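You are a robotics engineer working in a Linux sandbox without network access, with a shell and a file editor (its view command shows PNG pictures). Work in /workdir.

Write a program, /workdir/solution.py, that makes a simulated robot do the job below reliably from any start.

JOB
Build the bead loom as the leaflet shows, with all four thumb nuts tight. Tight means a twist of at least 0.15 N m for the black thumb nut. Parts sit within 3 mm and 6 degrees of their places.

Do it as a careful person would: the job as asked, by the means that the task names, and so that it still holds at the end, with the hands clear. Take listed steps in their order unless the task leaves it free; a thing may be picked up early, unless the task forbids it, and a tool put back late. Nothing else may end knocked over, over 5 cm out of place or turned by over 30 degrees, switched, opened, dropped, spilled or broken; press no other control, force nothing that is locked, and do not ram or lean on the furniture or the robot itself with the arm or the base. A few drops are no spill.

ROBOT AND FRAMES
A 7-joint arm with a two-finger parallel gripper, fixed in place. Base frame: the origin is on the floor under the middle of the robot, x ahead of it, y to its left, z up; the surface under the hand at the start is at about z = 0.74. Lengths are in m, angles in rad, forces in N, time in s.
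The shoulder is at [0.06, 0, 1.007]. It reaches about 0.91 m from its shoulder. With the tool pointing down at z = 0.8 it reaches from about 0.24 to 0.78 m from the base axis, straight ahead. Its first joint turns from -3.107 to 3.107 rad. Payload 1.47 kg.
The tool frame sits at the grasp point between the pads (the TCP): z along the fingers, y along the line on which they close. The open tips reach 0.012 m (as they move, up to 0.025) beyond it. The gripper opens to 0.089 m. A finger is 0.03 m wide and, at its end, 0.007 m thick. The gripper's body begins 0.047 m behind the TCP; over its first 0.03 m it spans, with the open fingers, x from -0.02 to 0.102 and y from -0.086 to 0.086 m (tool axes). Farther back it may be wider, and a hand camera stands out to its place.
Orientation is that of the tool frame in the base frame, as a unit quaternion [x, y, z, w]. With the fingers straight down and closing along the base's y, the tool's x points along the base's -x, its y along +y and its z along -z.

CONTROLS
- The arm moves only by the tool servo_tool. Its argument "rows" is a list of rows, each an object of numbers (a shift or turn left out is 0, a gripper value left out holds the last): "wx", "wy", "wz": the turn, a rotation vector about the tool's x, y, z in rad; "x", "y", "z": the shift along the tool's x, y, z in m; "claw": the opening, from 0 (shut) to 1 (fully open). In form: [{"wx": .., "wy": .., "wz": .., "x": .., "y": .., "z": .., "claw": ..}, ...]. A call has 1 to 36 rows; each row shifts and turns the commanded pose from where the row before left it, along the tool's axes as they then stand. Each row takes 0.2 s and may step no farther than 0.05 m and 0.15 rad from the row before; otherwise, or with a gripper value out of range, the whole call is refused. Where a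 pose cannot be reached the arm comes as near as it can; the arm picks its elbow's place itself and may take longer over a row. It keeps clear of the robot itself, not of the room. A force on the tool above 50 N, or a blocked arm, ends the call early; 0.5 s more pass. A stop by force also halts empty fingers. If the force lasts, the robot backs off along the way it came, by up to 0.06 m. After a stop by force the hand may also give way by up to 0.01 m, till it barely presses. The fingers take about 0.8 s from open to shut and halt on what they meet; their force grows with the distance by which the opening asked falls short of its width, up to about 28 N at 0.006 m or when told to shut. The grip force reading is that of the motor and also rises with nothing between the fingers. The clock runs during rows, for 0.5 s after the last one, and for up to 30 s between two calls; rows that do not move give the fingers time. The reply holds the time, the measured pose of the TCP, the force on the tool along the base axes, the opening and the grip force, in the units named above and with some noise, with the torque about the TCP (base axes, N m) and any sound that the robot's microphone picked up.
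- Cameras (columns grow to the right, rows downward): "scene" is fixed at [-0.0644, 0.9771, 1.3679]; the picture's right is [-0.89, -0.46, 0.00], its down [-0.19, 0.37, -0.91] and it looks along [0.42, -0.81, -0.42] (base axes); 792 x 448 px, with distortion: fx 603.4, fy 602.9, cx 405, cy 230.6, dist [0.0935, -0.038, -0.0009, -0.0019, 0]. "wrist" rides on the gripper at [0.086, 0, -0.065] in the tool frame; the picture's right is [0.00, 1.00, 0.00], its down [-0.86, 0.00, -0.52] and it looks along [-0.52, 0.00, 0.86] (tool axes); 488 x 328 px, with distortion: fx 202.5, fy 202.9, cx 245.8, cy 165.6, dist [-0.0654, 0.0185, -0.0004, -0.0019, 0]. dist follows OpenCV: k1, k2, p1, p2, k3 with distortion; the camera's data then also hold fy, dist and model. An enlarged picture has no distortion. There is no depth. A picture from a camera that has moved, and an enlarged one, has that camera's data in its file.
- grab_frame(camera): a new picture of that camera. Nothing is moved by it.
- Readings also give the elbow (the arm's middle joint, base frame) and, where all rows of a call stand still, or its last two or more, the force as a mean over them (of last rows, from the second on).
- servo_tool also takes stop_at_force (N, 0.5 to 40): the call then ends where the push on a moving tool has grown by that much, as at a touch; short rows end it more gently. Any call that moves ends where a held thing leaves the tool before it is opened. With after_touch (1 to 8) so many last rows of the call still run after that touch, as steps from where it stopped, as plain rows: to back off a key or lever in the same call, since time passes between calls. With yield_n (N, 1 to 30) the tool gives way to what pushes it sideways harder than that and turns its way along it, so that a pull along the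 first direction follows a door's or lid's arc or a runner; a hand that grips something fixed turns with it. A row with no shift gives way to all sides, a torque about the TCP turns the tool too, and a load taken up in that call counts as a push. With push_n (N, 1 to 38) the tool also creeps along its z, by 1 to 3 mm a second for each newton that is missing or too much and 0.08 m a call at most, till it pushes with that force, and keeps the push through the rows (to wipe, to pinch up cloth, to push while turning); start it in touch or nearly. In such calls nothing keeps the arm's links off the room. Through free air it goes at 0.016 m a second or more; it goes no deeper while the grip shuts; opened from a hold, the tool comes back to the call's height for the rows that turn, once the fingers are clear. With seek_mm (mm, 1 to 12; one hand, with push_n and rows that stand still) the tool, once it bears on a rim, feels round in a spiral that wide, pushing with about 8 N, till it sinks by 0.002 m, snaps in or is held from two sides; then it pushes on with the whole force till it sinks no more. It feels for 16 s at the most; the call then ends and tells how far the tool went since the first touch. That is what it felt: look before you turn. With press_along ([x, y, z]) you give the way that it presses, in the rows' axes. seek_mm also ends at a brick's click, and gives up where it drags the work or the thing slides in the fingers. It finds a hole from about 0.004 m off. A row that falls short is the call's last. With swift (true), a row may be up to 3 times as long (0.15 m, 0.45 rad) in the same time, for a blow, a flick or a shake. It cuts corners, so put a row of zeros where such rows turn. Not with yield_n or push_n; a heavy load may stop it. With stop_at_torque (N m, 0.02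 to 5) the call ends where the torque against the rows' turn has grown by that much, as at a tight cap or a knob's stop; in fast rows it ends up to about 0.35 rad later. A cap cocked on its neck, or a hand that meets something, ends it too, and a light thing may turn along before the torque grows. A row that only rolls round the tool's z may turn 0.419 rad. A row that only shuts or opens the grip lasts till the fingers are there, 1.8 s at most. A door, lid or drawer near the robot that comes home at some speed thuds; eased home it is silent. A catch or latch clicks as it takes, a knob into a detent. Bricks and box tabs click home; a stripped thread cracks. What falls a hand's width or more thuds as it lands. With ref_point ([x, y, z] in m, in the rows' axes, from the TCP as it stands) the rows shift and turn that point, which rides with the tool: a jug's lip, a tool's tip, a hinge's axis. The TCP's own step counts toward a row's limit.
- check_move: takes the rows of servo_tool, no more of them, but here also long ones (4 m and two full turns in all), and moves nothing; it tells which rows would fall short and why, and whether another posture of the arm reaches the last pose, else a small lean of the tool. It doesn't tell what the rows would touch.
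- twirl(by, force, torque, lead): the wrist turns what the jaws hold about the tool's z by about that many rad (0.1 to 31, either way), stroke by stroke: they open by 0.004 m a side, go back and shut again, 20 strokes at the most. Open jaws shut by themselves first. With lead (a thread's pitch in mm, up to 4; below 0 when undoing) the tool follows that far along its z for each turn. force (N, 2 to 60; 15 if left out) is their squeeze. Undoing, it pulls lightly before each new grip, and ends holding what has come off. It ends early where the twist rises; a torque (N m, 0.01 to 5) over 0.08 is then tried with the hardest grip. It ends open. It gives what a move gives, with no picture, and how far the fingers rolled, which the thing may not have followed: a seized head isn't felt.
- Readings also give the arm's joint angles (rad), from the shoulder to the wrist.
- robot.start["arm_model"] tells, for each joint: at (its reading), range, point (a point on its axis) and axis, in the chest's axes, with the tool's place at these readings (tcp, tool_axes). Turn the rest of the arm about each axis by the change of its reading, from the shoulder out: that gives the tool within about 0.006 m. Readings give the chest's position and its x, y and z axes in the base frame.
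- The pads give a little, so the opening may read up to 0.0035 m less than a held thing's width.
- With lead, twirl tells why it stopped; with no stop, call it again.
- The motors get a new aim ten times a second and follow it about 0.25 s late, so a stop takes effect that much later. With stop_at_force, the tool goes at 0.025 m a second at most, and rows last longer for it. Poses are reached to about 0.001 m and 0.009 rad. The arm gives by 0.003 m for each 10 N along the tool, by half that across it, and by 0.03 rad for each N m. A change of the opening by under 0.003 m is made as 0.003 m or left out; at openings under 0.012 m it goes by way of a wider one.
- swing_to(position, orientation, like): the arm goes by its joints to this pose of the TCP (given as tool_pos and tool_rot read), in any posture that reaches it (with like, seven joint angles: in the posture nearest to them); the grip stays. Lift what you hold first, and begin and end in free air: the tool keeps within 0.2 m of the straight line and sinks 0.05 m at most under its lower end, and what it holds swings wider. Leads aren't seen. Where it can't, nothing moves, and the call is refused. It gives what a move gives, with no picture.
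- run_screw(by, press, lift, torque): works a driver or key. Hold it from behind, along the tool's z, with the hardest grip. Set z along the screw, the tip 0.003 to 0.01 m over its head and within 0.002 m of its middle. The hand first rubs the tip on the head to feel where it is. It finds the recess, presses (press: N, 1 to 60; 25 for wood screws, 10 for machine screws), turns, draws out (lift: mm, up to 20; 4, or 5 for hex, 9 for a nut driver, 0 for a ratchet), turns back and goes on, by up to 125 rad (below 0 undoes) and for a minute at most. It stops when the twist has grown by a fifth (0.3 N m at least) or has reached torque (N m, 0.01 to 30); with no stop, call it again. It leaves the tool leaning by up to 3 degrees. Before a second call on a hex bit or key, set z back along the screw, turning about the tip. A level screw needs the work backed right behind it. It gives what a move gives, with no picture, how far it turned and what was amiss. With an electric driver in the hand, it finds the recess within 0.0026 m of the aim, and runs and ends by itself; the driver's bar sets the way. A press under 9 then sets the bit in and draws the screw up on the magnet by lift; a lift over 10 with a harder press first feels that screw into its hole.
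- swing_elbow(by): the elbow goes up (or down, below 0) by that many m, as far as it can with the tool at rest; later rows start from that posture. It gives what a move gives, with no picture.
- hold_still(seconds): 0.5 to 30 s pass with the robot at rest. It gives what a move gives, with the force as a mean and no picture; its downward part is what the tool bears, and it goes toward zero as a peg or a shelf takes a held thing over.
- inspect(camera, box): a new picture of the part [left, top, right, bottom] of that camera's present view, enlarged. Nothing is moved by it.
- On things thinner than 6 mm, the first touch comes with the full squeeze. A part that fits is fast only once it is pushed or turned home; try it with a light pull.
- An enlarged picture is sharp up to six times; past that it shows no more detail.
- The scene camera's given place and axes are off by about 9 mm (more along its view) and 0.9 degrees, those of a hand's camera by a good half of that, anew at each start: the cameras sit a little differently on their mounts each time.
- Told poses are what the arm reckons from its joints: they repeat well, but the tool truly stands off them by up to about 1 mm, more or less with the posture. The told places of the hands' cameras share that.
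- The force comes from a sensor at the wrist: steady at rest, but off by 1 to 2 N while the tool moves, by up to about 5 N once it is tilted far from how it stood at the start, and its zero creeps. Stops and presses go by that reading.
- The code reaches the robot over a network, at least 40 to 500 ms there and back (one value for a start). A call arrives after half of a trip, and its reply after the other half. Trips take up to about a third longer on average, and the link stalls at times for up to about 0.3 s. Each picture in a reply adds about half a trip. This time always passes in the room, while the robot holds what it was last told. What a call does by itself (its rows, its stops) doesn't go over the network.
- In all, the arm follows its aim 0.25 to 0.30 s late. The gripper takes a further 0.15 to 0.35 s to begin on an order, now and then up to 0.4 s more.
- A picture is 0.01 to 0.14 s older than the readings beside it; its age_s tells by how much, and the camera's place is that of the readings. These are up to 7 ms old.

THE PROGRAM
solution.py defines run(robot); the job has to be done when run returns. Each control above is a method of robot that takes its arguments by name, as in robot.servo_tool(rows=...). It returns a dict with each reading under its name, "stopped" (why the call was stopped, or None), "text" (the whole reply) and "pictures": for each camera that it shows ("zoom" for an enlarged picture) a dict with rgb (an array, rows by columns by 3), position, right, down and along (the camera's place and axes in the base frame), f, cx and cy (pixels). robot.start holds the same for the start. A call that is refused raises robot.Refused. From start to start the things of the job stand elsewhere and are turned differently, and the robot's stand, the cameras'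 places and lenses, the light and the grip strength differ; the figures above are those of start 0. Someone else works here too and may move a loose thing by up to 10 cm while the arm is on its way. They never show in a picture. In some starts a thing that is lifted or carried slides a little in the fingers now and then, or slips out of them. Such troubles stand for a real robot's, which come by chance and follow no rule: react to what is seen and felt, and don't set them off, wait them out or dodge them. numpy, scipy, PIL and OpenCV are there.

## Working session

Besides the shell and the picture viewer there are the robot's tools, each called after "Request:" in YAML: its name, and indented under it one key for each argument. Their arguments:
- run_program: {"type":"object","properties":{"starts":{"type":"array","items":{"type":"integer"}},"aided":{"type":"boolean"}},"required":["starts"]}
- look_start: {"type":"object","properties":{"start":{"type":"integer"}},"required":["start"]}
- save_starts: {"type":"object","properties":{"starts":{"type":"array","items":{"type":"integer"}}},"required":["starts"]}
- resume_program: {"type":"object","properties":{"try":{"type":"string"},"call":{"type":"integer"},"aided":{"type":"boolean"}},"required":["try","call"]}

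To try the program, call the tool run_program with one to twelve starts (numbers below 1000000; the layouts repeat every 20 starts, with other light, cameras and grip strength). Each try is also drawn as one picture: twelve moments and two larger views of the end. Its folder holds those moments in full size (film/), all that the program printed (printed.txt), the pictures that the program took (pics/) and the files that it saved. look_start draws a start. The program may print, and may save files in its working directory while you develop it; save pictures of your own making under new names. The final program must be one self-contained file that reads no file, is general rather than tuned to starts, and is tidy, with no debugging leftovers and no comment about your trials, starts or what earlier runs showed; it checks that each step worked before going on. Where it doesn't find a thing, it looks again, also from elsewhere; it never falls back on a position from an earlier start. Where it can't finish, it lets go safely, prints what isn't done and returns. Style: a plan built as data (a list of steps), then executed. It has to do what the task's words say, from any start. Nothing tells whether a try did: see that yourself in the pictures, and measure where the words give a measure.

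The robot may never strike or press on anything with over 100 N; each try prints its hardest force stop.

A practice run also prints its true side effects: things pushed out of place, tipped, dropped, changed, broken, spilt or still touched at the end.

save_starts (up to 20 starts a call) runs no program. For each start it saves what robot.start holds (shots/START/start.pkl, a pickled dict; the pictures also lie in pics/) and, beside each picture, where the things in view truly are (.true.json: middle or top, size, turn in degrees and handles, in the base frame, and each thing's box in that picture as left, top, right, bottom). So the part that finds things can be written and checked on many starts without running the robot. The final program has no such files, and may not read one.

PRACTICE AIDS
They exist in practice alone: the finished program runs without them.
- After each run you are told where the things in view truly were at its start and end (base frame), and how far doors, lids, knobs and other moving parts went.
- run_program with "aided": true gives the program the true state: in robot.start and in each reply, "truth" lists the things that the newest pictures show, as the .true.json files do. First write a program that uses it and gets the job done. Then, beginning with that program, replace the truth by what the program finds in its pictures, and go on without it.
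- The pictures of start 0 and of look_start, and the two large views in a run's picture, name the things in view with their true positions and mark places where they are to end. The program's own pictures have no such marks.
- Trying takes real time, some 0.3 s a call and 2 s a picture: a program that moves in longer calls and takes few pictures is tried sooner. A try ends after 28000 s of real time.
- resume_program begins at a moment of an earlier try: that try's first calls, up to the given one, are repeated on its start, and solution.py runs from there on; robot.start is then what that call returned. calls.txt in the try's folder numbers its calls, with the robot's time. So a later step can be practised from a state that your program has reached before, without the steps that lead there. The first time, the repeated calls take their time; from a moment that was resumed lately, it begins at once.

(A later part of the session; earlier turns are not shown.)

```bash
cd /workdir; cat src/b_vision.py src/b_things.py
```

```text
# ---------------------------------------------------------------- pictures

class View:
    """An undistorted picture, the camera's pose, and the things that stand between it and the room."""

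    def __init__(self, picture, mount=np.eye(4), screens=()):
        axes = np.array([picture["right"], picture["down"], picture["along"]]).T
        self.told = pose(picture["position"], Rotation.from_matrix(axes).as_matrix())
        self.camera = self.told @ mount
        self.focal, self.middle = picture["f"], np.array([picture["cx"], picture["cy"]])
        self.rgb, self.screens = picture["rgb"], screens
        self.size = np.array(self.rgb.shape[1::-1])
        self.image = cv2.GaussianBlur(np.sqrt(self.rgb.astype(np.float32) + 20), (0, 0), 0.8)
        self.tints = {}

    @property
    def eye(self):
        return self.camera[:3, 3]

    @cached_property
    def hue(self):
        """Red and blue over green, as logarithms."""
        logs = 2 * np.log(self.image)
        return logs[..., [0, 2]] - logs[..., 1:2]

    def tint(self, kind):
        """How well each pixel's hue suits this kind of thing (0 to 1)."""
        if kind not in self.tints:
            self.tints[kind] = np.exp(-0.5 * ((self.hue[:, :, None] - kind.hues) ** 2).sum(-1).min(-1) / 0.25 ** 2)
        return self.tints[kind]

    @cached_property
    def edginess(self):
        """For each of eight directions, how clear an edge lies across it near each pixel (0 to 1)."""
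        smooth = cv2.GaussianBlur(self.image, (0, 0), 0.7)
        dy, dx = np.gradient(smooth, axis=(0, 1)) / np.linalg.norm(smooth, axis=2, keepdims=True)
        a, b = (cv2.GaussianBlur(square.sum(2), (0, 0), 1.2) for square in (dx * dx - dy * dy, 2 * dx * dy))
        power = np.hypot(a, b) + 1e-9
        maps = [np.maximum(a * np.cos(turn) + b * np.sin(turn), 0) / power for turn in np.arange(8) * np.pi / 4]
        return np.array([cv2.dilate(m ** 2 * power / (power + 0.015 ** 2), np.ones((3, 3))) for m in maps])

    def project(self, points):
        x, y, depth = self.camera[:3, :3].T @ np.reshape(points - self.eye, (-1, 3)).T
        scale = self.focal / np.maximum(depth, 1e-3)
        return np.c_[x * scale + self.middle[0], y * scale + self.middle[1]].reshape(*np.shape(points)[:-1], 2)

    def pixels(self, points):
        """The rows and columns of these points, kept within the picture."""
        pixels = self.project(points) + 0.5
        return tuple(np.clip(pixels[..., i], 0, self.size[i] - 1).astype(int) for i in (1, 0))

    def frames(self, pixels):
        return np.all((pixels > 3) & (pixels < self.size - 4), axis=-1)

    def shows(self, points, others=()):
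        """Which points are in the picture and behind neither the hand nor the other things."""
        shown = self.frames(self.project(points))
        for thing, margin in [(s, 2 * MM) for s in self.screens] + [(o, -MM) for o in others]:
            back = inv(thing.pose)
            shown[shown] = ~thing.shape.hides(apply(back, points[shown]), apply(back, self.eye), margin)
        return shown

    def outline(self, shape, T):
        """Points on the shape's visible edges, and the edges' normals in the picture."""
        points, tangents = shape.outline(apply(inv(T), self.eye))
        points = apply(T, points)
        along = unit(self.project(points + 1e-4 * tangents @ T[:3, :3].T) - self.project(points))
        return points, np.c_[-along[:, 1], along[:, 0]]

    def match(self, shape, T, reach, others):
        """Seeks the edges within reach pixels of where the pose T puts them. Offsets are nan where there is none."""
        points, normals = self.outline(shape, T)
        shown = self.shows(points, others)
        points, normals = points[shown], normals[shown]
        if not len(points):
            return points, normals, np.zeros(0)
        steps, along = np.arange(-reach - 2, reach + 3), np.c_[normals[:, 1], -normals[:, 0]]
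        across = self.project(points)[:, None] + steps[:, None] * normals[:, None]
        profile = sum(cv2.remap(self.image, (across + side * along[:, None]).astype(np.float32), None,
                                cv2.INTER_LINEAR, borderMode=cv2.BORDER_REPLICATE) for side in (-1.5, 0, 1.5))
        slope = (np.linalg.norm(profile[:, 2:] - profile[:, :-2], axis=2)
                 / np.linalg.norm(profile, axis=2).mean(1, keepdims=True))
        before, here, after = slope[:, :-2], slope[:, 1:-1], slope[:, 2:]
        merit = (here >= before) * (here > after) * here * np.exp(-0.5 * (steps[2:-2] / (0.6 * reach)) ** 2)
        best = np.arange(len(points)), merit.argmax(1)
        offsets = steps[2:-2][best[1]] + (0.5 * (before - after) / np.minimum(before - 2 * here + after, -1e-9))[best]
        return points, normals, np.where((merit[best] > 0) & (here[best] > 0.025), offsets, np.nan)

    def gradients(self, points, normals):
        """How many pixels each point moves along its normal for each metre that it moves in the room."""
        local = (points - self.eye) @ self.camera[:3, :3]
        inward = -(normals * local[:, :2]).sum(1) / local[:, 2]
        return np.c_[normals, inward] * (self.focal / local[:, 2:]) @ self.camera[:3, :3].T


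def fit(shape, T, views, spread, others=(), reaches=(10, 6, 4, 3, 2), pivot=None, calibrate=False):
    """Draws the pose T onto the edges in the views; returns it and the share of its edges that were found.

    spread: how far T may be off along and about the axes of the pivot (by default upright, at the shape's middle).
    With calibrate, the camera's place on its mount is fitted too, and the views are corrected.
    """
    spread = np.r_[spread, [8 * MM] * 3 + [0.015] * 3 if calibrate else [1e-9] * 6]
    pivot = pose(apply(T, shape.middle)) if pivot is None else pivot
    axes, moved, share = pivot[:3, :3], np.zeros(12), 0.0
    for reach in reaches:
        rows, offsets = [np.zeros((0, 12))], [np.zeros(0)]
        for view in views:
            points, normals, found = view.match(shape, T, reach, others)
            pull, camera = view.gradients(points, normals), view.camera[:3, :3]
            rows.append(np.hstack([pull @ axes, np.cross(points - pivot[:3, 3], pull) @ axes,
                                   -pull @ camera, -np.cross(points - view.eye, pull) @ camera]))
            offsets.append(found)
        rows, offsets = np.vstack(rows), np.concatenate(offsets)
        found = ~np.isnan(offsets)
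        if found.sum() < 12:
            return T, 0.0
        leeway = np.maximum(1.0, 0.4 * MM * np.linalg.norm(rows[found, :3], axis=1))
        rows, offsets, step = rows[found] * spread, offsets[found], np.zeros(12)
        for scale in np.array([4, 2, 1.4, 1, 1]) * max(0.6, reach / 4):
            weighted = rows.T * min(1, 40 / len(rows)) ** 0.5 / (1 + ((offsets - rows @ step) / scale) ** 2)
            step = np.linalg.solve(weighted @ rows + np.eye(12), weighted @ offsets - moved)
        share = np.sum(abs(offsets - rows @ step) < leeway) / len(found)
        moved += step
        step *= spread
        T = pivot @ pose(step[:3], step[3:6]) @ inv(pivot) @ T
        if calibrate:
            for view in views:
                view.camera = view.camera @ pose(step[6:9], step[9:])
    return T, share


def best_fit(shape, guesses, views, spread, others=(), pivot=None, enough=0.8):
    """The best of the fits from these guesses; the search ends at one that is good enough."""
    best = guesses[0], 0.0
    for guess in guesses:
        best = max(best, fit(shape, guess, views, spread, others, pivot=pivot), key=lambda found: found[1])
        if best[1] > enough:
            break
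    return best


def likeness(kind, T, views, shifts=np.zeros((1, 3)), others=()):
    """How well the views show this kind of thing at T, moved by each of the shifts (0 to 1)."""
    edges, hues = [], []
    for view in views:
        points, normals = view.outline(kind.shape, T)
        shown = np.flatnonzero(view.shows(points, others))
        if len(shown) < min(0.4 * len(points), 0.25 / kind.shape.spacing):
            continue
        shown = shown[::len(shown) // 70 + 1]
        direction = np.round(np.arctan2(normals[shown, 1], normals[shown, 0]) * 8 / np.pi).astype(int) % 8
        edges.append(view.edginess[direction[:, None], *view.pixels(points[shown, None] + shifts)])
        hues.append(view.tint(kind)[view.pixels(apply(T, kind.shape.core[::2])[:, None] + shifts)])
    if not edges:
        return np.zeros(len(shifts))
    return np.vstack(edges).mean(0) * (0.2 + 0.8 * np.vstack(hues).mean(0))


def scan(kind, stances, spot, views, step):
    """The likeness and the pose of the best of the stances within six steps of the spot."""
    shifts, best = grid(6 * step, step), (0.0, shifted(stances[0], spot))
    for stance in stances:
        scores = likeness(kind, shifted(stance, spot), views, shifts)
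        if scores.max() > best[0]:
            best = scores.max(), shifted(stance, spot + shifts[scores.argmax()])
    return best


# ---------------------------------------------------------------- the things and the plan

TABLE = 0.74
FELT = 5 * MM
BED_TOP = 18 * MM
QUARTER = np.pi / 2
ENDS = (-1, 1)
CORNERS = [(end, side) for end in ENDS for side in ENDS]
SPINS = [flat(0, 0, 0, angle) for angle in np.arange(24) * np.pi / 12]


@dataclass(eq=False)
class Kind:
    """A sort of thing.

    hues: see View.hue. rests: how it can rest, from the handiest way to the worst, each as a turn and the yaw after
    which it looks the same. turns: the poses in which it is the same thing. pinches: frames (y along the jaws'
    travel) with the width there, in mm. bites: how far the fingertips may go past such a frame, in mm.
    berth: its place in a tray, if it has one.
    """
    name: str
    shape: Shape
    hues: list = ()
    rests: list = field(default_factory=lambda: [(0 * X, np.pi)])
    turns: list = field(default_factory=lambda: [np.eye(4)])
    pinches: list = ()
    bites: tuple = ()
    berth: np.ndarray = None

    def resting(self, turn):
        """Its pose when it rests on the origin, turned like this."""
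        T = pose(turn=turn) @ pose(-self.shape.middle)
        return shifted(T, -apply(T, self.shape.skin)[:, 2].min() * Z)

    def rest_of(self, T):
        """The number of the rest that is nearest to this pose."""
        return int(np.argmax([max((T @ turn)[2, :3] @ pose(turn=rest)[2, :3] for turn in self.turns)
                              for rest, _ in self.rests]))

    def stances(self, step, any_rest=False):
        """Its poses at rest on the origin, turned in steps that move its ends by about one and a half steps."""
        return [flat(0, 0, 0, yaw) @ self.resting(turn) for turn, period in self.rests[:None if any_rest else 1]
                for yaw in np.linspace(0, period, int(period * self.shape.radius / (1.7 * step)) + 1, endpoint=False)]


def at_mm(x, y, z, yaw=0.0):
    return flat(x * MM, y * MM, z * MM, yaw)


def from_above(height, yaw=0.0, y=0):
    return at_mm(0, y, height, yaw) @ pose(turn=np.pi * X)


def with_flip(turns, height):
    return turns + [from_above(height) @ T for T in turns]


BED = Kind("bed", Shape(
    blocks=[(-170, 170, -70, 70, 0, 18)], rods=[(148 * end, 40 * side, 10, 66.5, 3) for end, side in CORNERS],
    holes=[(35 * end, 50, 18, 4.1) for end in ENDS],
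    slots=[(95 * end - 4.25, 95 * end + 4.25, -45.25, 45.25, 18) for end in ENDS]
    + [(141 * end - 17.4, 141 * end + 17.4, 40 * side - 9.4, 40 * side + 9.4, 18) for end, side in CORNERS],
    spacing=4), [(0.42, -0.46)])
TRAY = Shape(blocks=[(-132.5, 132.5, -97.5, 97.5, 0, 5), (75, 105, -85, 85, 0, 17)]
             + [(135 * end - 2.5, 135 * end + 2.5, -102.5, 102.5, 0, 16) for end in ENDS]
             + [(-137.5, 137.5, 100 * side - 2.5, 100 * side + 2.5, 0, 16) for side in ENDS],
             fuzz=[(7, 33, 20, 60, 0, 9)], slots=[(-132.4, 132.4, -97.4, 97.4, 5)], spacing=6)
TRAYS = [Kind("green tray", TRAY, [(-0.45, -0.45)]), Kind("blue tray", TRAY, [(-0.15, 0.32)])]
LEAFLET = Kind("leaflet", Shape(blocks=[(0, 1, -210, 210, 0, 297)], spacing=10), [(0.08, -0.1)])

POST = Kind("post", Shape(blocks=[(-2.4, 17, -9, 9, 0, 45), (-17, -11.6, -9, 9, 0, 45), (-17, 17, -9, 9, 0, 28.6)],
                          holes=[(7, 0, z, 3.75) for z in (0, 45)], spacing=2), [(0.27, -0.28)],
            rests=[(QUARTER * turn, 2 * np.pi) for turn in (0 * X, Y, -Y, X, -X, 2 * X)],
            pinches=[(from_above(z, yaw), width) for z in (33, 12) for yaw, width in ((0, 18), (QUARTER, 34))],
            bites=(12, 6, 0, -5))
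ROLLER = Kind("roller", Shape(rods=[(0, 0, -29.4, 29.4, 10.45), (0, 0, -51.5, 51.5, 3.95)], spacing=2), [(0.2, -0.35)],
              rests=[(QUARTER * Y, np.pi)], turns=with_flip(SPINS[:1], 0),
              pinches=[(pose(turn=QUARTER * Y), 20.9)], bites=(5, 2, 0))
NUT = Kind("thumb nut", Shape(rods=[(0, 0, 0, 15, 12), (0, 0, 0, 3, 16), (0, 0, 0, 16, 11)],
                              holes=[(0, 0, z, 3.7) for z in (0, 16)], spacing=2), [(0.02, -0.08)],
           rests=[(0 * X, 0), (1.89 * Y, 2 * np.pi), (np.pi * X, 0)], turns=SPINS,
           pinches=[(from_above(10), 24), (from_above(2), 32)], bites=(5, 2, -1, -2, -2.7))
COMB = Kind("comb", Shape(blocks=[(-3.9, 3.9, -44.9, 44.9, 0, 52.3)], fuzz=[(-3, 3, -44.9, 44.9, 52, 58)]),
            [(0.64, -0.1), (0.42, -0.1), (0.22, -0.05)], turns=SPINS[::12],
            rests=[(0 * X, np.pi), (QUARTER * X, 2 * np.pi), (QUARTER * Y, 2 * np.pi)],
            pinches=[(from_above(46, QUARTER, y), 7.8) for y in (0, -20, 20, -35, 35)]
            + [(at_mm(0, y, 29) @ pose(turn=QUARTER * X), 58) for y in (0, -30, 30)],
            bites=(12, 8, 5, 2), berth=at_mm(90, 25, 7))
PIN = Kind("pin", Shape(rods=[(0, 0, 1, 54, 4), (0, 0, 0, 55, 3)], spacing=2), [(0.33, -0.58), (0.24, -0.86)],
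           rests=[(0 * X, 0), (QUARTER * Y, np.pi)], turns=with_flip(SPINS, 55),
           pinches=[(from_above(44), 8)], bites=(14, 8, 2.5, 0, -3), berth=at_mm(90, -60, 6.8))
REEL = Kind("reel", Shape(rods=[(0, 0, 0, 30, 13), (0, 0, 0, 3, 15), (0, 0, 27, 30, 15)],
                          holes=[(0, 0, z, 4.65) for z in (0, 30)], spacing=2), [(0.15, -0.22), (0.22, -0.35), (0.5, -0.25)],
            rests=[(0 * X, 0), (QUARTER * Y, np.pi)], turns=with_flip(SPINS, 30),
            pinches=[(from_above(z), 30) for z in (15, 26)], bites=(10, 5, 0))


@dataclass(eq=False)
class Step:
    """One part to fit.

    seat: its pose on the bed. rims: the heights above the seat at which it meets a guide, and thread: the height
    from which it is screwed down, in mm. push: in N. red: a reel's colour.
    """
    name: str
    kind: Kind
    seat: np.ndarray
    rims: tuple
    push: float = 8.0
    thread: float = 0.0
    red: bool = False


@dataclass(eq=False)
class Thing:
    """Something in the room; a part that has been fitted knows its step."""
    kind: Kind
    pose: np.ndarray
    step: Step = None
    redness: float = 0.0

    @property
    def shape(self):
        return self.kind.shape

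    @property
    def middle(self):
        return apply(self.pose, self.shape.middle)

    @property
    def skin(self):
        return apply(self.pose, self.shape.skin)


KINDS = [POST, ROLLER, NUT, COMB, PIN, REEL]
NUT_WIDTH, NUT_TORQUE = 24 * MM, 0.25
PLAN = [
    *(Step(f"post {i}", POST, at_mm(141 * end, 40 * side, 12, np.pi * (end < 0)), (55, 6))
      for i, (end, side) in enumerate(CORNERS, 1)),
    *(Step(f"roller {i}", ROLLER, at_mm(134 * end, 0, 44.6, QUARTER) @ pose(turn=QUARTER * Y), (23, 16), push=5)
      for i, end in enumerate(ENDS, 1)),
    *(Step(f"thumb nut {i}", NUT, at_mm(148 * end, 40 * side, 57), (10,), push=6, thread=5.5)
      for i, (end, side) in enumerate(CORNERS, 1)),
    *(Step(f"comb {i}", COMB, at_mm(95 * end, 0, 8), (10,), push=10) for i, end in enumerate(ENDS, 1)),
    *(Step(f"pin {i}", PIN, at_mm(35 * end, 50, 6), (12,), push=10) for i, end in enumerate(ENDS, 1)),
    Step("red reel", REEL, at_mm(-35, 50, 18), (45,), push=5, red=True),
    Step("white reel", REEL, at_mm(35, 50, 18), (45,), push=5),
]
```

```bash
cd /workdir; cat src/c_arm.py src/d_plan.py
```

```text
# ---------------------------------------------------------------- the arm

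FULL_OPENING = 0.089
LEAST_WRIST_BEND = 0.2
CAMERA_OUTWARD = np.diag([1.0, -1.0, -1.0])


class Arm:
    """Moves the tool to poses in the base frame and keeps the latest readings."""

    def __init__(self, robot):
        self.robot = robot
        self.model = {key: np.array(value) for key, value in robot.start["arm_model"].items()}
        self.chest = pose(robot.start["chest position"], np.array(robot.start["chest axes"]).T)
        self.shoulder = apply(self.chest, self.model["point"][0])
        self.read(robot.start)
        self.aim = self.pose

    def read(self, reply):
        self.reply = reply  #dev
        self.pose = pose(reply["tool_pos"], Rotation.from_quat(reply["tool_rot"]).as_matrix())
        self.opening = reply["opening"]
        self.joints = np.array(reply["joint angles"])
        return reply["stopped"]

    def forward(self, joints):
        """The tool's pose at these joint angles, and its Jacobian."""
        T, points, axes = self.chest, [], []
        for point, axis, angle in zip(self.model["point"], self.model["axis"], joints - self.model["at"]):
            points.append(apply(T, point))
            axes.append(T[:3, :3] @ axis)
            step = pose(turn=axis * angle)
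            T = T @ shifted(step, point - step[:3, :3] @ point)
        T = T @ pose(self.model["tcp"], self.model["tool_axes"].T)
        return T, np.hstack([np.cross(axes, T[:3, 3] - points), axes]).T

    def posture(self, T, twist=0.0):
        """Joint angles that reach T with the elbow up and the upper arm twisted like this, or None."""
        bearing, _, _, _, _, roll = self.polar(T)
        joints = np.array([bearing, 0.3, twist, 1.7, 0.0, 1.1, roll])
        free = [0, 1, 3, 4, 5, 6]
        for _ in range(14):
            now, jacobian = self.forward(joints)
            error = np.r_[T[:3, 3] - now[:3, 3], rotvec(T @ inv(now))]
            if norm(error) < 1e-3:
                low, high = self.model["range"].T
                within = np.all((joints > low + 0.05) & (joints < high - 0.05))
                return joints if within and joints[5] > LEAST_WRIST_BEND else None
            J = jacobian[:, free]
            step = np.linalg.solve(J.T @ J + 1e-5 * np.eye(6), J.T @ error)
            joints[free] += step * min(1, 0.6 / norm(step))
        return None

    def bearing(self, points):
        return np.arctan2(points[..., 1] - self.shoulder[1], points[..., 0] - self.shoulder[0])

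    def roll(self, T):
        """How far the camera is turned from pointing away from the robot, for one pose or many."""
        return wrap(self.bearing(T[..., :3, 3]) - np.arctan2(T[..., 1, 0] + T[..., 0, 1], T[..., 0, 0] - T[..., 1, 1]))

    def polar(self, T, roll_near=0.0):
        """T as bearing, reach and height about the shoulder, lean of the tool (two numbers) and roll."""
        bearing = self.bearing(T[:3, 3])
        lean = turn_between(-Z, (flat(0, 0, 0, -bearing) @ T)[:3, 2])
        return np.array([bearing, norm((T[:3, 3] - self.shoulder)[:2]), T[2, 3], *lean[:2],
                         roll_near + wrap(self.roll(T) - roll_near)])

    def from_polar(self, values):
        bearing, reach, height, lean_x, lean_y, roll = values
        return (flat(*self.shoulder[:2], 0, bearing) @ pose((reach, 0, height), (lean_x, lean_y, 0))
                @ flat(0, 0, 0, -roll) @ pose(turn=CAMERA_OUTWARD))

    def arc(self, a, b):
        """Poses between two polar ones, round the shoulder, which never wind up the wrist."""
        length = np.hypot(norm((b - a)[1:3]), abs(b[0] - a[0]) * max(a[1], b[1]))
        count = int(max(length / 0.045, norm(b[3:5] - a[3:5]) / 0.13, abs(b[5] - a[5]) / 0.13)) + 1
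        return [self.from_polar(a + (b - a) * (i + 1) / count) for i in range(count)]

    def follow(self, path, step=0.048, opening=None, trust=0.25, **options):
        """Goes through the poses of path in straight rows; returns why it stopped early, or None.

        trust: how much of the error that is left at the end the next move makes up for.
        """
        poses = [self.aim]
        for T in path:
            start = poses[-1]
            shift, turn = T[:3, 3] - start[:3, 3], rotvec(inv(start) @ T)
            count = int(max(norm(shift) / step, norm(turn) / 0.148)) + 1
            poses += [shifted(start @ pose(turn=turn * i / count), shift * i / count) for i in range(1, count + 1)]
        poses.append(poses[-1])
        for first in range(0, len(poses) - 1, 36):
            part = poses[first:first + 37]
            rows = [self.row(inv(a) @ b, opening) for a, b in zip(part, part[1:])]
            stopped = self.read(self.robot.servo_tool(rows=rows, **options))
            error = inv(part[-1]) @ self.pose
            if stopped or norm(error[:3, 3]) > 6 * MM:
                self.aim = self.pose
                return stopped or "the arm fell short"
        self.aim = poses[-1] @ pose(trust * error[:3, 3], trust * rotvec(error))
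        return None

    @staticmethod
    def row(step, opening):
        row = dict(zip(("x", "y", "z", "wx", "wy", "wz"), map(float, (*step[:3, 3], *rotvec(step)))))
        if opening is not None:
            row["claw"] = float(np.clip(opening / FULL_OPENING, 0, 1))
        return row

    def grip(self, opening):
        self.read(self.robot.servo_tool(rows=[{"claw": float(np.clip(opening / FULL_OPENING, 0, 1))}]))

    def seek(self):
        """Bears down and feels round in a small spiral until the held part sinks into its guide."""
        down = (-self.pose[2, :3]).tolist()
        stopped = self.read(self.robot.servo_tool(rows=[{"z": 0.0}] * 4, push_n=8, seek_mm=3, press_along=down))
        self.aim = self.pose
        return stopped

    def screw(self, torque):
        """Turns the held nut down its thread; returns why that ended, or None."""
        stopped = self.read(self.robot.twirl(by=31, force=15, torque=torque, lead=1.0))
        self.aim = self.pose
        return stopped

    def swing(self, T, joints):
        self.read(self.robot.swing_to(position=T[:3, 3].tolist(), like=joints.tolist(),
                                      orientation=Rotation.from_matrix(T[:3, :3]).as_quat().tolist()))
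        self.aim = T if norm(self.pose[:3, 3] - T[:3, 3]) < 2 * MM else self.pose

    def square_up(self):
        """Brings the elbow, which drifts aside in long moves, back over the arm in small steps."""
        twist = self.joints[2]
        for rest in np.linspace(twist, 0, int(abs(twist) / 0.45 + 0.4) + 1)[1:]:
            joints = self.posture(self.aim, rest)
            if joints is not None and abs(joints - self.joints).max() < 1.0:
                self.swing(self.aim, joints)

    def tangled(self):
        """Whether the arm has strayed far from the posture that all moves are planned for."""
        joints = self.posture(self.pose)
        return joints is None or abs(joints - self.joints).max() > 1.2


# ---------------------------------------------------------------- choosing grips and viewpoints

CAMERA = np.array([0.086, 0, -0.065])
HEADROOM = 16 * MM
LEAST_GAP = 0.8 * MM
TWIRL_STROKE = 2.7


def clearance(hand, T, things, most=8 * MM):
    """The least distance from the hand at T to the things and to the table, up to most."""
    corners = apply(T, hand.corners)
    low, high = hand.corners.min(0) - most, hand.corners.max(0) + most
    gap = min(most, corners[:, 2].min() - TABLE)
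    for thing in things:
        if norm((thing.middle - T[:3, 3])[:2]) < thing.shape.radius + 0.3:
            skin = apply(inv(T) @ thing.pose, thing.shape.skin)
            skin = skin[np.all((skin > low) & (skin < high), axis=1)]
            if len(skin):
                gap = min(gap, hand.gap(skin).min(), thing.shape.gap(apply(inv(thing.pose), corners)).min())
    return gap


def safe_height(things):
    """A height that clears everything but the leaflet."""
    return max(thing.skin[:, 2].max() for thing in things if thing.kind is not LEAFLET) + HEADROOM


def lifted(T, points, height):
    """The tool's pose T, raised if need be until these points of its frame are at that height."""
    return shifted(T, max(0.0, height - apply(T, points)[:, 2].min()) * Z)


@dataclass(eq=False)
class Grip:
    """The tool's pose in a part's frame, the part's width there, and a cost that grows as the hold gets poorer."""
    kind: Kind
    pose: np.ndarray
    width: float
    cost: float

    @cached_property
    def skin(self):
        return apply(inv(self.pose), self.kind.shape.skin)

    @cached_property
    def fits(self):
        return hand_shape(self.width).gap(self.skin).min() > -0.3 * MM


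@cache
def grips(kind):
    found = []
    for (frame, width), tilt, aside, bite in itertools.product(kind.pinches, range(-180, 180, 10), (0, -10, 10), kind.bites):
        width, tip = width * MM, tip_reach(width * MM)
        G = frame @ pose(turn=np.radians(tilt) * Y) @ pose((aside * MM, 0, bite * MM - tip))
        skin = apply(inv(G), kind.shape.skin)
        touched = skin[(abs(skin[:, 1]) > width / 2 - 0.3 * MM) & (abs(skin[:, 0]) < 0.015) & (skin[:, 2] < tip)]
        if len(touched) > 1:
            depth, extent = tip - touched[:, 2].min(), norm(np.ptp(touched[:, ::2], axis=0))
            off_centre = abs(apply(inv(G), kind.shape.middle)[0] - touched[:, 0].mean())
            cost = 0.006 / (depth + MM) + 0.004 / (extent + MM) + 8 * width + 15 * off_centre + abs(aside) / 20
            found += [Grip(kind, G @ flat(0, 0, 0, flip), width, cost) for flip in (0, np.pi)]
    return found


@dataclass(eq=False)
class Stand:
    """One end of a move: the part's pose, the hand's opening round it, and the cost of being there."""
    pose: np.ndarray
    opening: float
    cost: float


@dataclass(eq=False)
class Move:
    grip: Grip
    pick: Stand
    place: Stand

    @property
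    def cost(self):
        return self.grip.cost + self.pick.cost + self.place.cost


class Planner:
    """Finds grips and viewpoints that the arm can reach without touching anything."""

    def __init__(self, arm):
        self.arm = arm

    def reachable(self, T, spare=6 * MM):
        return self.arm.posture(shifted(T, spare * unit((T[:3, 3] - self.arm.shoulder) * (1, 1, 0)))) is not None

    def strains(self, kind, poses):
        """How awkward each grip (rows) is with the part at each of the poses (columns)."""
        tools = np.array(poses) @ np.array([grip.pose for grip in grips(kind)])[:, None]
        widths = np.array([[grip.width] for grip in grips(kind)])
        lean, roll = np.arccos(np.clip(-tools[..., 2, 2], -1, 1)), abs(self.arm.roll(tools))
        up = tools[..., 2, :]
        tips = up[..., 3] + tip_reach(widths) * up[..., 2] - 0.015 * abs(up[..., 0]) - (widths / 2 + 0.009) * abs(up[..., 1])
        floor = apply(poses[0], kind.shape.skin)[:, 2].min()
        possible = (lean < 1.45) & (roll < 2.6) & (tips > floor + MM)
        return np.where(possible, (lean / 0.4) ** 2 + lean + (roll / 2) ** 4 + roll / 20, np.inf)

    def stand(self, grip, poses, strains, things, margins, bound):
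        """The cheapest way to have the hand round a part at one of the poses, if there is one under the bound."""
        best, height = None, safe_height(things)
        for index in np.argsort(strains)[:16]:
            if strains[index] >= bound:
                break
            tool, found = poses[index] @ grip.pose, None
            shut = clearance(hand_shape(grip.width), tool, things)
            for margin in margins if shut > LEAST_GAP else ():
                opening = grip.width + 2 * margin * MM
                gap = min(shut, clearance(hand_shape(opening), tool, things))
                cost = strains[index] + (margins[0] - margin) / 6 + (max(0.0, 6 * MM - gap) / (3.5 * MM)) ** 2
                if gap > LEAST_GAP and cost < (found.cost if found else bound):
                    found = Stand(poses[index], opening, cost)
            above = lifted(tool, np.vstack([hand_shape(grip.width).corners, grip.skin]), height)
            if found and self.reachable(above, 2 * MM) and self.reachable(tool):
                best, bound = found, found.cost
        return best

    def transfer(self, part, ends, things):
        """The cheapest move that takes the part to one of the ends, or None."""
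        kind, best = part.kind, None
        starts = [part.pose @ turn for turn in kind.turns]
        picks, places = self.strains(kind, starts), self.strains(kind, ends)
        least = np.array([grip.cost for grip in grips(kind)]) + picks.min(1) + places.min(1)
        for index in np.argsort(least)[:400]:
            grip, bound = grips(kind)[index], best.cost - 0.1 if best else 40.0
            if least[index] >= bound:
                break
            if grip.fits:
                pick = self.stand(grip, starts, picks[index], things, (7, 4, 2.5), bound - grip.cost - places[index].min())
                place = pick and self.stand(grip, ends, places[index], things, (4, 2), bound - grip.cost - pick.cost)
                best = Move(grip, pick, place) if place else best
        return best

    def turning_pose(self, T, leaflet):
        """T, rolled so that the hand turns as little as may be and keeps off the leaflet while it works a nut."""
        def cost(tool):
            sweep = [tool @ flat(0, 0, 0, angle) for angle in np.linspace(0, TWIRL_STROKE, 10)]
            gap = min(clearance(hand_shape(0.036), swept, [leaflet], 0.015) for swept in sweep)
            return abs(self.arm.roll(tool) - self.arm.roll(self.arm.pose)) - 500 * gap

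        return min((T @ flat(0, 0, 0, roll - self.arm.roll(T)) for roll in np.linspace(-2.6, 0.3, 30)), key=cost)

    def viewpoint(self, target, things, roll, slant, distance=0.29, load=()):
        """A tool pose from which the camera sees the target, as near as may be to this roll and slant."""
        hand, bearing = hand_shape(FULL_OPENING), self.arm.bearing(target)
        for turn, less in sorted(itertools.product((1, 0.7, 0.4, 0), np.arange(0, 1.2, 0.15)),
                                 key=lambda change: change[1] - change[0]):
            side = flat(*target, bearing - roll * turn) @ pose(turn=(slant - less) * Y)
            T = side @ pose(distance * Z, -0.33 * Y) @ pose(turn=CAMERA_OUTWARD) @ pose(-CAMERA)
            T = lifted(T, np.vstack([hand.corners, *load]), safe_height(things))
            if self.reachable(T) and clearance(hand, T, things, 0.03) > 0.015:
                return T
        return None

    def route(self, end, hand, points, things):
        """Poses up to end that keep the points of the tool's frame above the things and the hand off the leaflet."""
        start, height = self.arm.polar(self.arm.aim, self.arm.joints[6]), safe_height(things)
        leaflet = [thing for thing in things if thing.kind is LEAFLET]
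        enough = min(clearance(hand, T, leaflet, 0.025) for T in (self.arm.aim, end)) - 3 * MM
        best = -np.inf, None
        for inward, upward in ((0, 0), (0.04, 0.02), (0.08, 0.04), (0.14, 0.06)):
            between = (start + self.arm.polar(end)) / 2 + (0, -inward, upward, 0, 0, 0)
            stops = [start, *[between] * (inward > 0), self.arm.polar(end)]
            path = [lifted(T, points, height - 2 * MM) for a, b in zip(stops, stops[1:]) for T in self.arm.arc(a, b)]
            gap = min(clearance(hand, T, leaflet, 0.025) for T in path)
            if gap > enough and all(self.reachable(T, 0) for T in path[2:-1:3]):
                return path
            best = max(best, (gap, path), key=lambda entry: entry[0])
        return best[1]
```

```bash
cd /workdir; cat src/e_scene.py src/f_work.py
```

```text
# ---------------------------------------------------------------- what stands where

ON_TABLE = (0.01, 0.01, 0.8 * MM, 0.003, 0.003, 0.1)
AS_SEEN = (5 * MM, 5 * MM, 0.5 * MM, 0.003, 0.003, 0.2)
LEANING = (5 * MM, 5 * MM, 4 * MM, 0.15, 0.15, 0.2)
CERTAIN = 0.3


def best_scan(kind, stances, spots, views, step):
    return max((scan(kind, stances, spot, views, step) for spot in spots), key=lambda found: found[0])


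def turned(T, angles):
    """T moved to the origin and turned about the vertical by each angle."""
    return [flat(0, 0, 0, angle) @ pose(turn=T[:3, :3]) for angle in angles]


def nearest_views(views, point, count):
    seeing = [view for view in views if view.shows(np.array([point, point + 0.015 * Z])).all()]
    return sorted(seeing, key=lambda view: norm(view.eye - point) / view.focal)[:count]


def misfit(part, seat):
    """How far a part is from the nearest of its equal poses at the seat: aside, above and turned."""
    nearest = min((seat @ turn for turn in part.kind.turns), key=lambda T: norm(part.pose[:3, :3] - T[:3, :3]))
    shift = part.middle - apply(nearest, part.shape.middle)
    spins = len(part.shape.rods) > 0
    angle = norm(turn_between(part.pose[:3, 2], nearest[:3, 2]) if spins else rotvec(inv(nearest) @ part.pose))
    return norm(shift[:2]), shift[2], angle


class Scene:
    """The bed, the fixtures and the parts, as last seen."""

    def __init__(self):
        self.bed = self.leaflet = None
        self.trays, self.parts = [], []
        self.mount = np.eye(4)

    def things(self, *apart_from):
        return [thing for thing in (self.bed, self.leaflet, *self.trays, *self.parts) if thing not in apart_from]

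    def around(self, point, *apart_from):
        return [t for t in self.things(*apart_from) if norm((t.middle - point)[:2]) < t.shape.radius + 0.1]

    def loose(self, kind=None):
        return [part for part in self.parts if kind in (part.kind, None) and part.step is None]

    def fitted(self):
        return [part for part in self.parts if part.step]

    def open_steps(self):
        return [step for step in PLAN if all(part.step is not step for part in self.parts)]

    def lacking(self):
        """The kinds of which not every part is accounted for."""
        return [kind for kind in KINDS
                if sum(part.kind is kind for part in self.parts) < sum(step.kind is kind for step in PLAN)]

    def seat(self, step):
        return self.bed.pose @ step.seat

    def set_bed(self, T):
        for part in self.fitted():
            part.pose = T @ inv(self.bed.pose) @ part.pose
        self.bed.pose = T

    def on_floor(self, point):
        """The place under this point on the table, a tray or the bed."""
        for thing, height in [(self.bed, BED_TOP)] + [(tray, FELT) for tray in self.trays]:
            if np.all(abs(apply(inv(thing.pose), point)[:2]) < thing.shape.blocks[0, :2, 1]):
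                return np.r_[point[:2], thing.pose[2, 3] + height]
        return np.r_[point[:2], self.bed.pose[2, 3]]

    def rests_level(self, part):
        """Whether the part rests squarely on a floor or in its berth."""
        rest = pose(turn=part.kind.rests[part.kind.rest_of(part.pose)][0])
        square = max((part.pose @ turn)[2, :3] @ rest[2, :3] for turn in part.kind.turns) > np.cos(0.03)
        return square and abs(part.skin[:, 2].min() - self.on_floor(part.middle)[2]) < 3.5 * MM

    def strays(self):
        """The loose parts that lie on the bed or reach over it."""
        return [part for part in self.loose()
                if np.any(np.all(abs(apply(inv(self.bed.pose), part.skin)[:, :2]) < BED.shape.blocks[0, :2, 1], axis=1))]

    def frame(self):
        """Midway between the trays, with x away from the robot."""
        a, b = (tray.pose[:3, 3] for tray in self.trays)
        away = np.cross(Z, b - a)
        away *= np.sign(away @ (a + b))
        return flat(*(a + b) / 2, np.arctan2(away[1], away[0]))

    def area(self, spacing, beyond=0.0):
        """Spots all over the trays and the table between them, and so far beyond."""
        frame, width = self.frame(), norm((self.trays[0].pose - self.trays[1].pose)[:3, 3]) / 2 + 0.11 + beyond
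        spots = frame[:3, 3] + grid(0.7, spacing)
        x, y, _ = apply(inv(frame), spots).T
        return spots[(x > -0.19) & (x < 0.19 + beyond) & (abs(y) < width)]

    def free_spots(self, part):
        """Places to set a part down, on the felt or on the bed, the roomiest first."""
        spots = [spot for spot in map(self.on_floor, self.area(0.02)) if spot[2] > self.bed.pose[2, 3] + MM]
        room = np.full(len(spots), np.inf)
        for thing in self.things(part):
            skin = thing.skin[::3]
            for i, spot in enumerate(spots):
                room[i] = np.linalg.norm(skin[skin[:, 2] > spot[2] + 2 * MM] - spot, axis=1).min(initial=room[i])
        feet = [min(self.on_floor(spot + offset)[2] for offset in grid(0.03, 0.03)) > spot[2] - MM for spot in spots]
        chosen = []
        for i in np.argsort(-room):
            if feet[i] and room[i] > 0.035 and all(norm(spots[i] - spot) > 0.1 for spot in chosen):
                chosen.append(spots[i])
        return chosen

    # ------------------------------------------------------------ the fixtures

    def sketch(self, view):
        """Finds the bed, the trays and the leaflet roughly in one wide view; tells whether all were clear."""
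        spots = [spot + TABLE * Z for spot in grid(1.0, 0.12) if 0.25 < norm(spot) < 0.85 and spot[0] > -0.2]
        score, T = best_scan(BED, BED.stances(0.007), spots, [view], 0.01)
        self.bed, scores = Thing(BED, T), [score - 0.15]
        spots = [spot for spot in spots if 0.15 < norm(spot - T[:3, 3]) < 0.5]
        found = [best_scan(kind, kind.stances(0.014), spots, [view], 0.01) for kind in TRAYS]
        self.trays = [Thing(kind, T) for kind, (_, T) in zip(TRAYS, found)]
        behind = self.frame() @ pose(0.2 * X, np.pi / 6 * Y)
        found.append(best_scan(LEAFLET, turned(behind, np.arange(-7, 8) * 0.04), behind[:3, 3] + grid(0.08, 0.08),
                               [view], 0.007))
        self.leaflet = Thing(LEAFLET, found[-1][1])
        note("sketch", np.array(scores + [score for score, _ in found]))  #dev
        return min(scores + [score for score, _ in found]) > 0.2

    def refine(self, thing, views, steps):
        """Homes in on a large thing in finer and finer steps; returns the share of its edges that were found."""
        for step in steps:
            angles = np.arange(-4, 5) * 1.5 * step / thing.shape.radius
            _, thing.pose = scan(thing.kind, turned(thing.pose, angles), thing.pose[:3, 3], views, step)
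        guesses = [shifted(thing.pose, offset) for offset in grid(4 * MM, 4 * MM)]
        thing.pose, share = best_fit(thing.shape, guesses, views, (0.01, 0.01, 1e-4, 1e-3, 1e-3, 0.03), enough=0.7)
        return share

    def calibrate(self, views):
        """Fits the bed and the hand camera's place on its mount to views from many sides; tells whether it could."""
        best = 0.0, None, None
        for guess in grid(0.02, 0.02):
            for view in views:
                view.camera = view.told @ pose(turn=guess)
            bed = Thing(BED, self.bed.pose)
            self.refine(bed, nearest_views(views, bed.middle, 4), (0.012, 0.003))
            T, share = fit(BED.shape, bed.pose, views, ON_TABLE, reaches=(14, 10, 8, 5, 3, 2, 2), calibrate=True)
            best = max(best, (share, T, inv(views[0].told) @ views[0].camera), key=lambda entry: entry[0])
            if share > 0.75:
                break
        share, T, self.mount = best
        note("calibrated", share)  #dev
        if share < 0.55:
            return False
        for view in views:
            view.camera = view.told @ self.mount
        holes = Shape(holes=BED.shape.holes / MM, rods=[(0, 0, 0, 1, 1)])
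        T = max((T, T @ flat(0, 0, 0, np.pi)), key=lambda T: fit(holes, T, views, [1e-6] * 6, reaches=(3,))[1])
        for thing in (self.leaflet, *self.trays):
            thing.pose = shifted(thing.pose, T[:3, 3] - self.bed.pose[:3, 3])
        self.bed.pose = T
        self.refine(self.leaflet, views, (0.008, 0.003))
        return all(self.place_tray(tray, nearest_views(views, tray.middle, 3)) for tray in self.trays)

    def place_tray(self, tray, views):
        """Fits a tray, with its holder at the end that shows no felt; tells whether it could."""
        def felt(T):
            top = apply(T, [(0.09, y, 0.017) for y in np.linspace(-0.08, 0.08, 17)])
            return np.mean(np.concatenate([view.tint(tray.kind)[view.pixels(top[view.shows(top)])] for view in views] + [[0.5]]))

        _, T = best_scan(tray.kind, tray.kind.stances(4 * MM), tray.pose[:3, 3] + grid(0.048, 0.048), views, 4 * MM)
        tray.pose = min(T, T @ flat(0, 0, 0, np.pi), key=felt)
        share = self.refine(tray, views, (2 * MM,))
        note("tray", share, felt(T), felt(T @ flat(0, 0, 0, np.pi)))  #dev
        return share > 0.45

    def track_bed(self, view, near, others):
        """Follows the bed, which slides easily, in a close view round a point on it; tells whether it could."""
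        pivot = pose(near)
        guesses = [pose(near + shift, yaw * Z) @ inv(pivot) @ self.bed.pose
                   for yaw in (0, -0.04, 0.04) for shift in grid(6 * MM, 6 * MM)]
        T, share = best_fit(BED.shape, guesses, [view], (3 * MM, 3 * MM, 0.4 * MM, 0.002, 0.002, 0.02), others, pivot, 0.72)
        note("   bed %.2f" % share, (apply(T @ inv(self.bed.pose), near) - near) / MM, np.degrees(rotvec(T @ inv(self.bed.pose))))  #dev
        if share > 0.55:
            self.set_bed(T)
        return share > 0.55

    def relocate_bed(self, views):
        """Measures the bed anew, and seeks it if it has been moved; tells whether it was found."""
        T, share = fit(BED.shape, self.bed.pose, views, ON_TABLE, self.parts)
        if share < 0.62:
            stances = turned(self.bed.pose, np.arange(-12, 13) * 0.05)
            bed = Thing(BED, best_scan(BED, stances, self.bed.pose[:3, 3] + grid(0.084, 0.084), views, 0.007)[1])
            self.refine(bed, views, (0.002,))
            moved = [Thing(part.kind, bed.pose @ inv(self.bed.pose) @ part.pose) for part in self.fitted()]
            T, share = max((T, share), fit(BED.shape, bed.pose, views, ON_TABLE, moved), key=lambda found: found[1])
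        note("  relocate %.2f" % share, (T - self.bed.pose)[:3, 3] / MM, np.degrees(rotvec(T @ inv(self.bed.pose))))  #dev
        if share > 0.5:
            self.set_bed(T)
        return share > 0.5

    # ------------------------------------------------------------ the parts

    def examine(self, kind, T, views, spread=AS_SEEN, *apart_from):
        """Fits a part at rest near T; returns how sure that is, and the part."""
        middle = apply(T, kind.shape.middle)
        close, others = nearest_views(views, middle, 4), self.around(middle, *apart_from)
        T, share = fit(kind.shape, T, close, spread, others, (8, 5, 3, 2))
        part = Thing(kind, T)
        if kind is REEL:
            thread = part.skin[abs(kind.shape.skin[:, 2] - kind.shape.middle[2]) < 9 * MM]
            reds = [view.hue[view.pixels(thread[view.shows(thread, [part, *others])])][:, 0] for view in views]
            part.redness = np.percentile(np.concatenate([*reds, [0.0]]), 85)
        return share * likeness(kind, T, close, others=others)[0], part

    def follow_part(self, part, views):
        """Measures a loose part anew, within about a centimetre of where it was; returns how sure that is."""
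        spread = AS_SEEN if self.rests_level(part) else LEANING
        score, seen = self.examine(part.kind, part.pose, views, np.divide(spread, 3), part)
        spins = turned(part.pose, np.arange(-3, 4) * 0.1)
        _, T = scan(part.kind, spins, part.pose[:3, 3], nearest_views(views, part.middle, 2), 1.5 * MM)
        moved = self.examine(part.kind, T, views, spread, part)
        if moved[0] > score + 0.06:
            score, seen = moved
        if score > CERTAIN:
            part.pose = seen.pose
        return score

    def candidates(self, kind, views, spots, any_rest):
        """Parts of this kind that may rest near the spots, or in a place that is made for them, with their scores."""
        stances, guesses = kind.stances(3 * MM, any_rest), []
        for spot in spots if any_rest or kind.berth is None else []:
            for floor in {self.on_floor(spot + offset)[2] for offset in grid(0.018, 0.018)}:
                close = nearest_views(views, np.r_[spot[:2], floor], 2)
                if close:
                    guesses.append(scan(kind, stances, np.r_[spot[:2], floor], close, 3 * MM))
        guesses = sorted(guesses, key=lambda guess: -guess[0])[:20]
        found = [self.examine(kind, T, views) for score, T in guesses if score > CERTAIN]
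        if kind.berth is not None:
            berths = [self.examine(kind, tray.pose @ kind.berth, views) for tray in self.trays]
            found += [(1.6 * score, part) for score, part in berths]
        if any_rest:
            places = [T for _, T in guesses] + [shifted(self.seat(step), height * MM * Z) for step in self.open_steps()
                                                if step.kind is kind for height in (0, step.thread, *step.rims)]
            found += [(0.9 * score, part) for score, part in (self.examine(kind, T, views, LEANING) for T in places)]
        note("candidates", kind.name, np.round(sorted([s for s, _ in found])[::-1][:14], 2))  #dev
        return found

    def detect(self, views, spots, any_rest):
        """Drops the loose parts that the views don't bear out, and adds the missing ones that they show."""
        for part in self.loose():
            if len(nearest_views(views, part.middle, 2)) == 2 and self.follow_part(part, views) < CERTAIN:
                note("gone", part.kind.name, part.middle)  #dev
                self.parts.remove(part)
        found = [entry for kind in self.lacking() for entry in self.candidates(kind, views, spots, any_rest)]
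        for score, part in sorted(found, key=lambda entry: -entry[0]):
            inside = apply(part.pose, part.shape.core)
            taken = any(other.shape.gap(apply(inv(other.pose), inside)).min() < 0 for other in self.parts)
            if score > CERTAIN and not taken and part.kind in self.lacking():
                note("  adopt", part.kind.name, score, part.middle * 1000, "up", part.pose[2, :3], "red", part.redness)  #dev
                self.parts.append(part)


# ---------------------------------------------------------------- moving and looking

BED_VIEWS = [(-0.06, -1.9, 0.25), (0.04, -1.3, 0.65), (0.0, 0.0, -0.25), (-0.04, 1.3, 0.65), (0.06, 1.9, 0.25)]
HOME_HEIGHT = 1.04
SEARCH_VIEWS = [(-1.3, 0.5), (0.0, 0.1), (1.3, 0.5)]


class Mishap(Exception):
    """Something went wrong that another try may mend; near is the place to look at."""

    def __init__(self, what, near=None):
        super().__init__(what)
        self.near = near


class Unfinished(Exception):
    """The job cannot be finished."""


class Worker:
    """Moves the hand about above the table, keeps track of what it holds, and looks at things."""

    def __init__(self, robot):
        self.robot, self.arm, self.scene = robot, Arm(robot), Scene()
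        self.planner = Planner(self.arm)
        self.lens = View(robot.start["pictures"]["wrist"])
        self.lens.camera = inv(self.arm.pose) @ self.lens.told
        self.load = self.hold = self.width = None

    def obstacles(self):
        return self.scene.things(self.load)

    def bulk(self, opening=0.0):
        """Points on the hand and on its load, in the tool's frame."""
        hand = hand_shape(round(max(self.arm.opening, opening), 3)).corners
        return np.vstack([hand, apply(self.hold, self.load.shape.skin)]) if self.load else hand

    def check_load(self, stopped=None):
        if self.load is None:
            return
        if abs(self.arm.opening - self.width + MM) > 3.5 * MM or "left the tool" in (stopped or ""):
            part, self.load = self.load, None
            self.scene.parts.remove(part)
            raise Mishap(f"the {part.kind.name} is not in the fingers", apply(self.arm.pose @ self.hold, part.shape.middle))
        self.load.pose = self.arm.pose @ self.hold

    def go(self, path, **options):
        """Follows a path through free air."""
        stopped = self.arm.follow(path, **options)
        if stopped: note("  STOP", stopped, self.arm.pose[:3, 3], self.arm.joints, self.arm.opening, self.arm.reply["contact_force"])  #dev
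        self.check_load(stopped)
        if stopped:
            raise Mishap(stopped, self.arm.pose[:3, 3])

    def rise(self):
        """Goes straight up until the hand and its load clear everything."""
        T = lifted(self.arm.aim, self.bulk(), safe_height(self.obstacles()))
        if T[2, 3] > self.arm.aim[2, 3] + 3 * MM:
            self.go([shifted(self.arm.aim, 3 * MM * Z), T], step=0.015)

    def travel(self, T, opening=None):
        """Goes to T, or to the place above it that clears everything, over all that stands on the table."""
        self.rise()
        things, bulk = self.obstacles(), self.bulk(opening or 0.0)
        hand = hand_shape(round(max(self.arm.opening, opening or 0.0), 3))
        end = lifted(T, bulk, safe_height(things))
        if not self.planner.reachable(end, 0):
            raise Mishap("the place is out of reach")
        path = self.planner.route(end, hand, bulk, things)
        self.go(path, step=0.024 if self.load else 0.048, opening=opening)
        if self.load is None:
            self.arm.square_up()

    def go_home(self):
        """Swings the empty hand, from high up, to a place over the middle of the table."""
        arm = self.arm
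        arm.follow([shifted(arm.aim, max(0.0, HOME_HEIGHT - arm.aim[2, 3]) * Z)], step=0.024)
        home = arm.from_polar([arm.bearing(self.scene.frame()[:3, 3]), 0.38, HOME_HEIGHT, 0, 0, 0])
        arm.swing(home, arm.posture(home))

    def lower(self, T, slow_at=(), force=4.0):
        """Goes down to T, in short rows near the given heights above it; tells whether it touched something."""
        heights = [self.arm.aim[2, 3] - T[2, 3]]
        while heights[-1] > 0:
            near = any(-3.5 * MM < heights[-1] - height < 7 * MM for height in slow_at)
            heights.append(max(0.0, heights[-1] - (1.5 if near else 5) * MM))
        stopped = self.arm.follow([shifted(T, height * Z) for height in heights], stop_at_force=force)
        self.check_load(stopped)
        return stopped is not None

    def snap(self, points=None, zoom=1.55):
        """A picture by the hand's camera: enlarged round these points, or of the part above the fingers."""
        size = self.lens.size
        middle = size * (0.5, 0.0)
        if points is not None:
            pixels = self.lens.project(apply(inv(self.arm.pose), points))
            middle = (pixels.min(0) + pixels.max(0)) / 2
            zoom = np.clip(min(size / (np.ptp(pixels, axis=0) + 40)), 1, zoom)
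        corner = np.clip(middle - size / zoom / 2, 0, size - size / zoom)
        reply = self.robot.inspect(camera="wrist", box=[*map(float, corner), *map(float, corner + size / zoom)])
        fingers = Thing(Kind("hand", hand_shape(round(self.arm.opening, 3), camera=False)), self.arm.pose)
        return View(reply["pictures"]["zoom"], self.scene.mount, [fingers])

    def overview(self):
        height, width = self.robot.start["pictures"]["scene"]["rgb"].shape[:2]
        return View(self.robot.inspect(camera="scene", box=[0, 0, width, height])["pictures"]["zoom"])

    def look_at(self, target, roll=0.0, slant=0.15, distance=0.29):
        """A list with one view of the target, or with none if the arm cannot get there."""
        T = self.planner.viewpoint(target, self.obstacles(), roll, slant, distance, [self.bulk()])
        if T is None:
            note("no viewpoint", target, roll, slant)  #dev
            return []
        self.travel(T, None if self.load else FULL_OPENING)
        return [self.snap()]

    def tour(self, roll=0.0, slant=0.15):
        """Views of both trays, of the table between them and of the bed from all round."""
        away, left, _, middle = self.scene.frame()[:3].T
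        first, second = sorted((tray.middle for tray in self.scene.trays), key=lambda point: -point @ left)
        half = [(first + 0.05 * away, roll, slant), (first - 0.06 * away, roll, slant),
                (middle - 0.09 * away + 0.09 * left, roll, slant)]
        bed = [(self.scene.bed.middle + shift * left - 0.03 * Z, *angles) for shift, *angles in BED_VIEWS]
        rest = [(middle - 0.09 * away - 0.09 * left, roll, slant), (second - 0.06 * away, roll, slant),
                (second + 0.05 * away, roll, slant)]
        return [view for stop in half + bed + rest for view in self.look_at(*stop)]

    def survey(self):
        """Finds the fixtures, calibrates the hand's camera on the bed, and finds the parts."""
        scene = self.scene
        for roll in (0.0, 0.6, -0.6):
            if not scene.sketch(self.overview()):
                continue
            self.go_home()
            views = self.tour(roll)
            if scene.calibrate(views):
                scene.detect(views, scene.area(0.036), any_rest=False)
                show("survey", views, scene.things(), scene.things())  #dev
                return
        raise Unfinished("the bed, the trays and the leaflet cannot be made out")

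    def search(self, near):
        """Looks round a place where something went wrong, then everywhere, till every part is accounted for."""
        scene = self.scene
        if near is not None:
            near = scene.on_floor(near)
            views = [view for angles in SEARCH_VIEWS for view in self.look_at(near, *angles)]
            scene.relocate_bed(views)
            scene.detect(views, near + grid(0.144, 0.036), any_rest=True)
            show("search", views, scene.things(), scene.things())  #dev
        for roll, slant in SEARCH_VIEWS:
            if scene.lacking():
                views = self.tour(roll, slant)
                scene.relocate_bed(views)
                scene.detect(views, scene.area(0.036, beyond=0.1), any_rest=True)
                show("tour", views, scene.things(), scene.things())  #dev
        if scene.lacking():
            raise Unfinished("not found: " + ", ".join(kind.name for kind in scene.lacking()))
```

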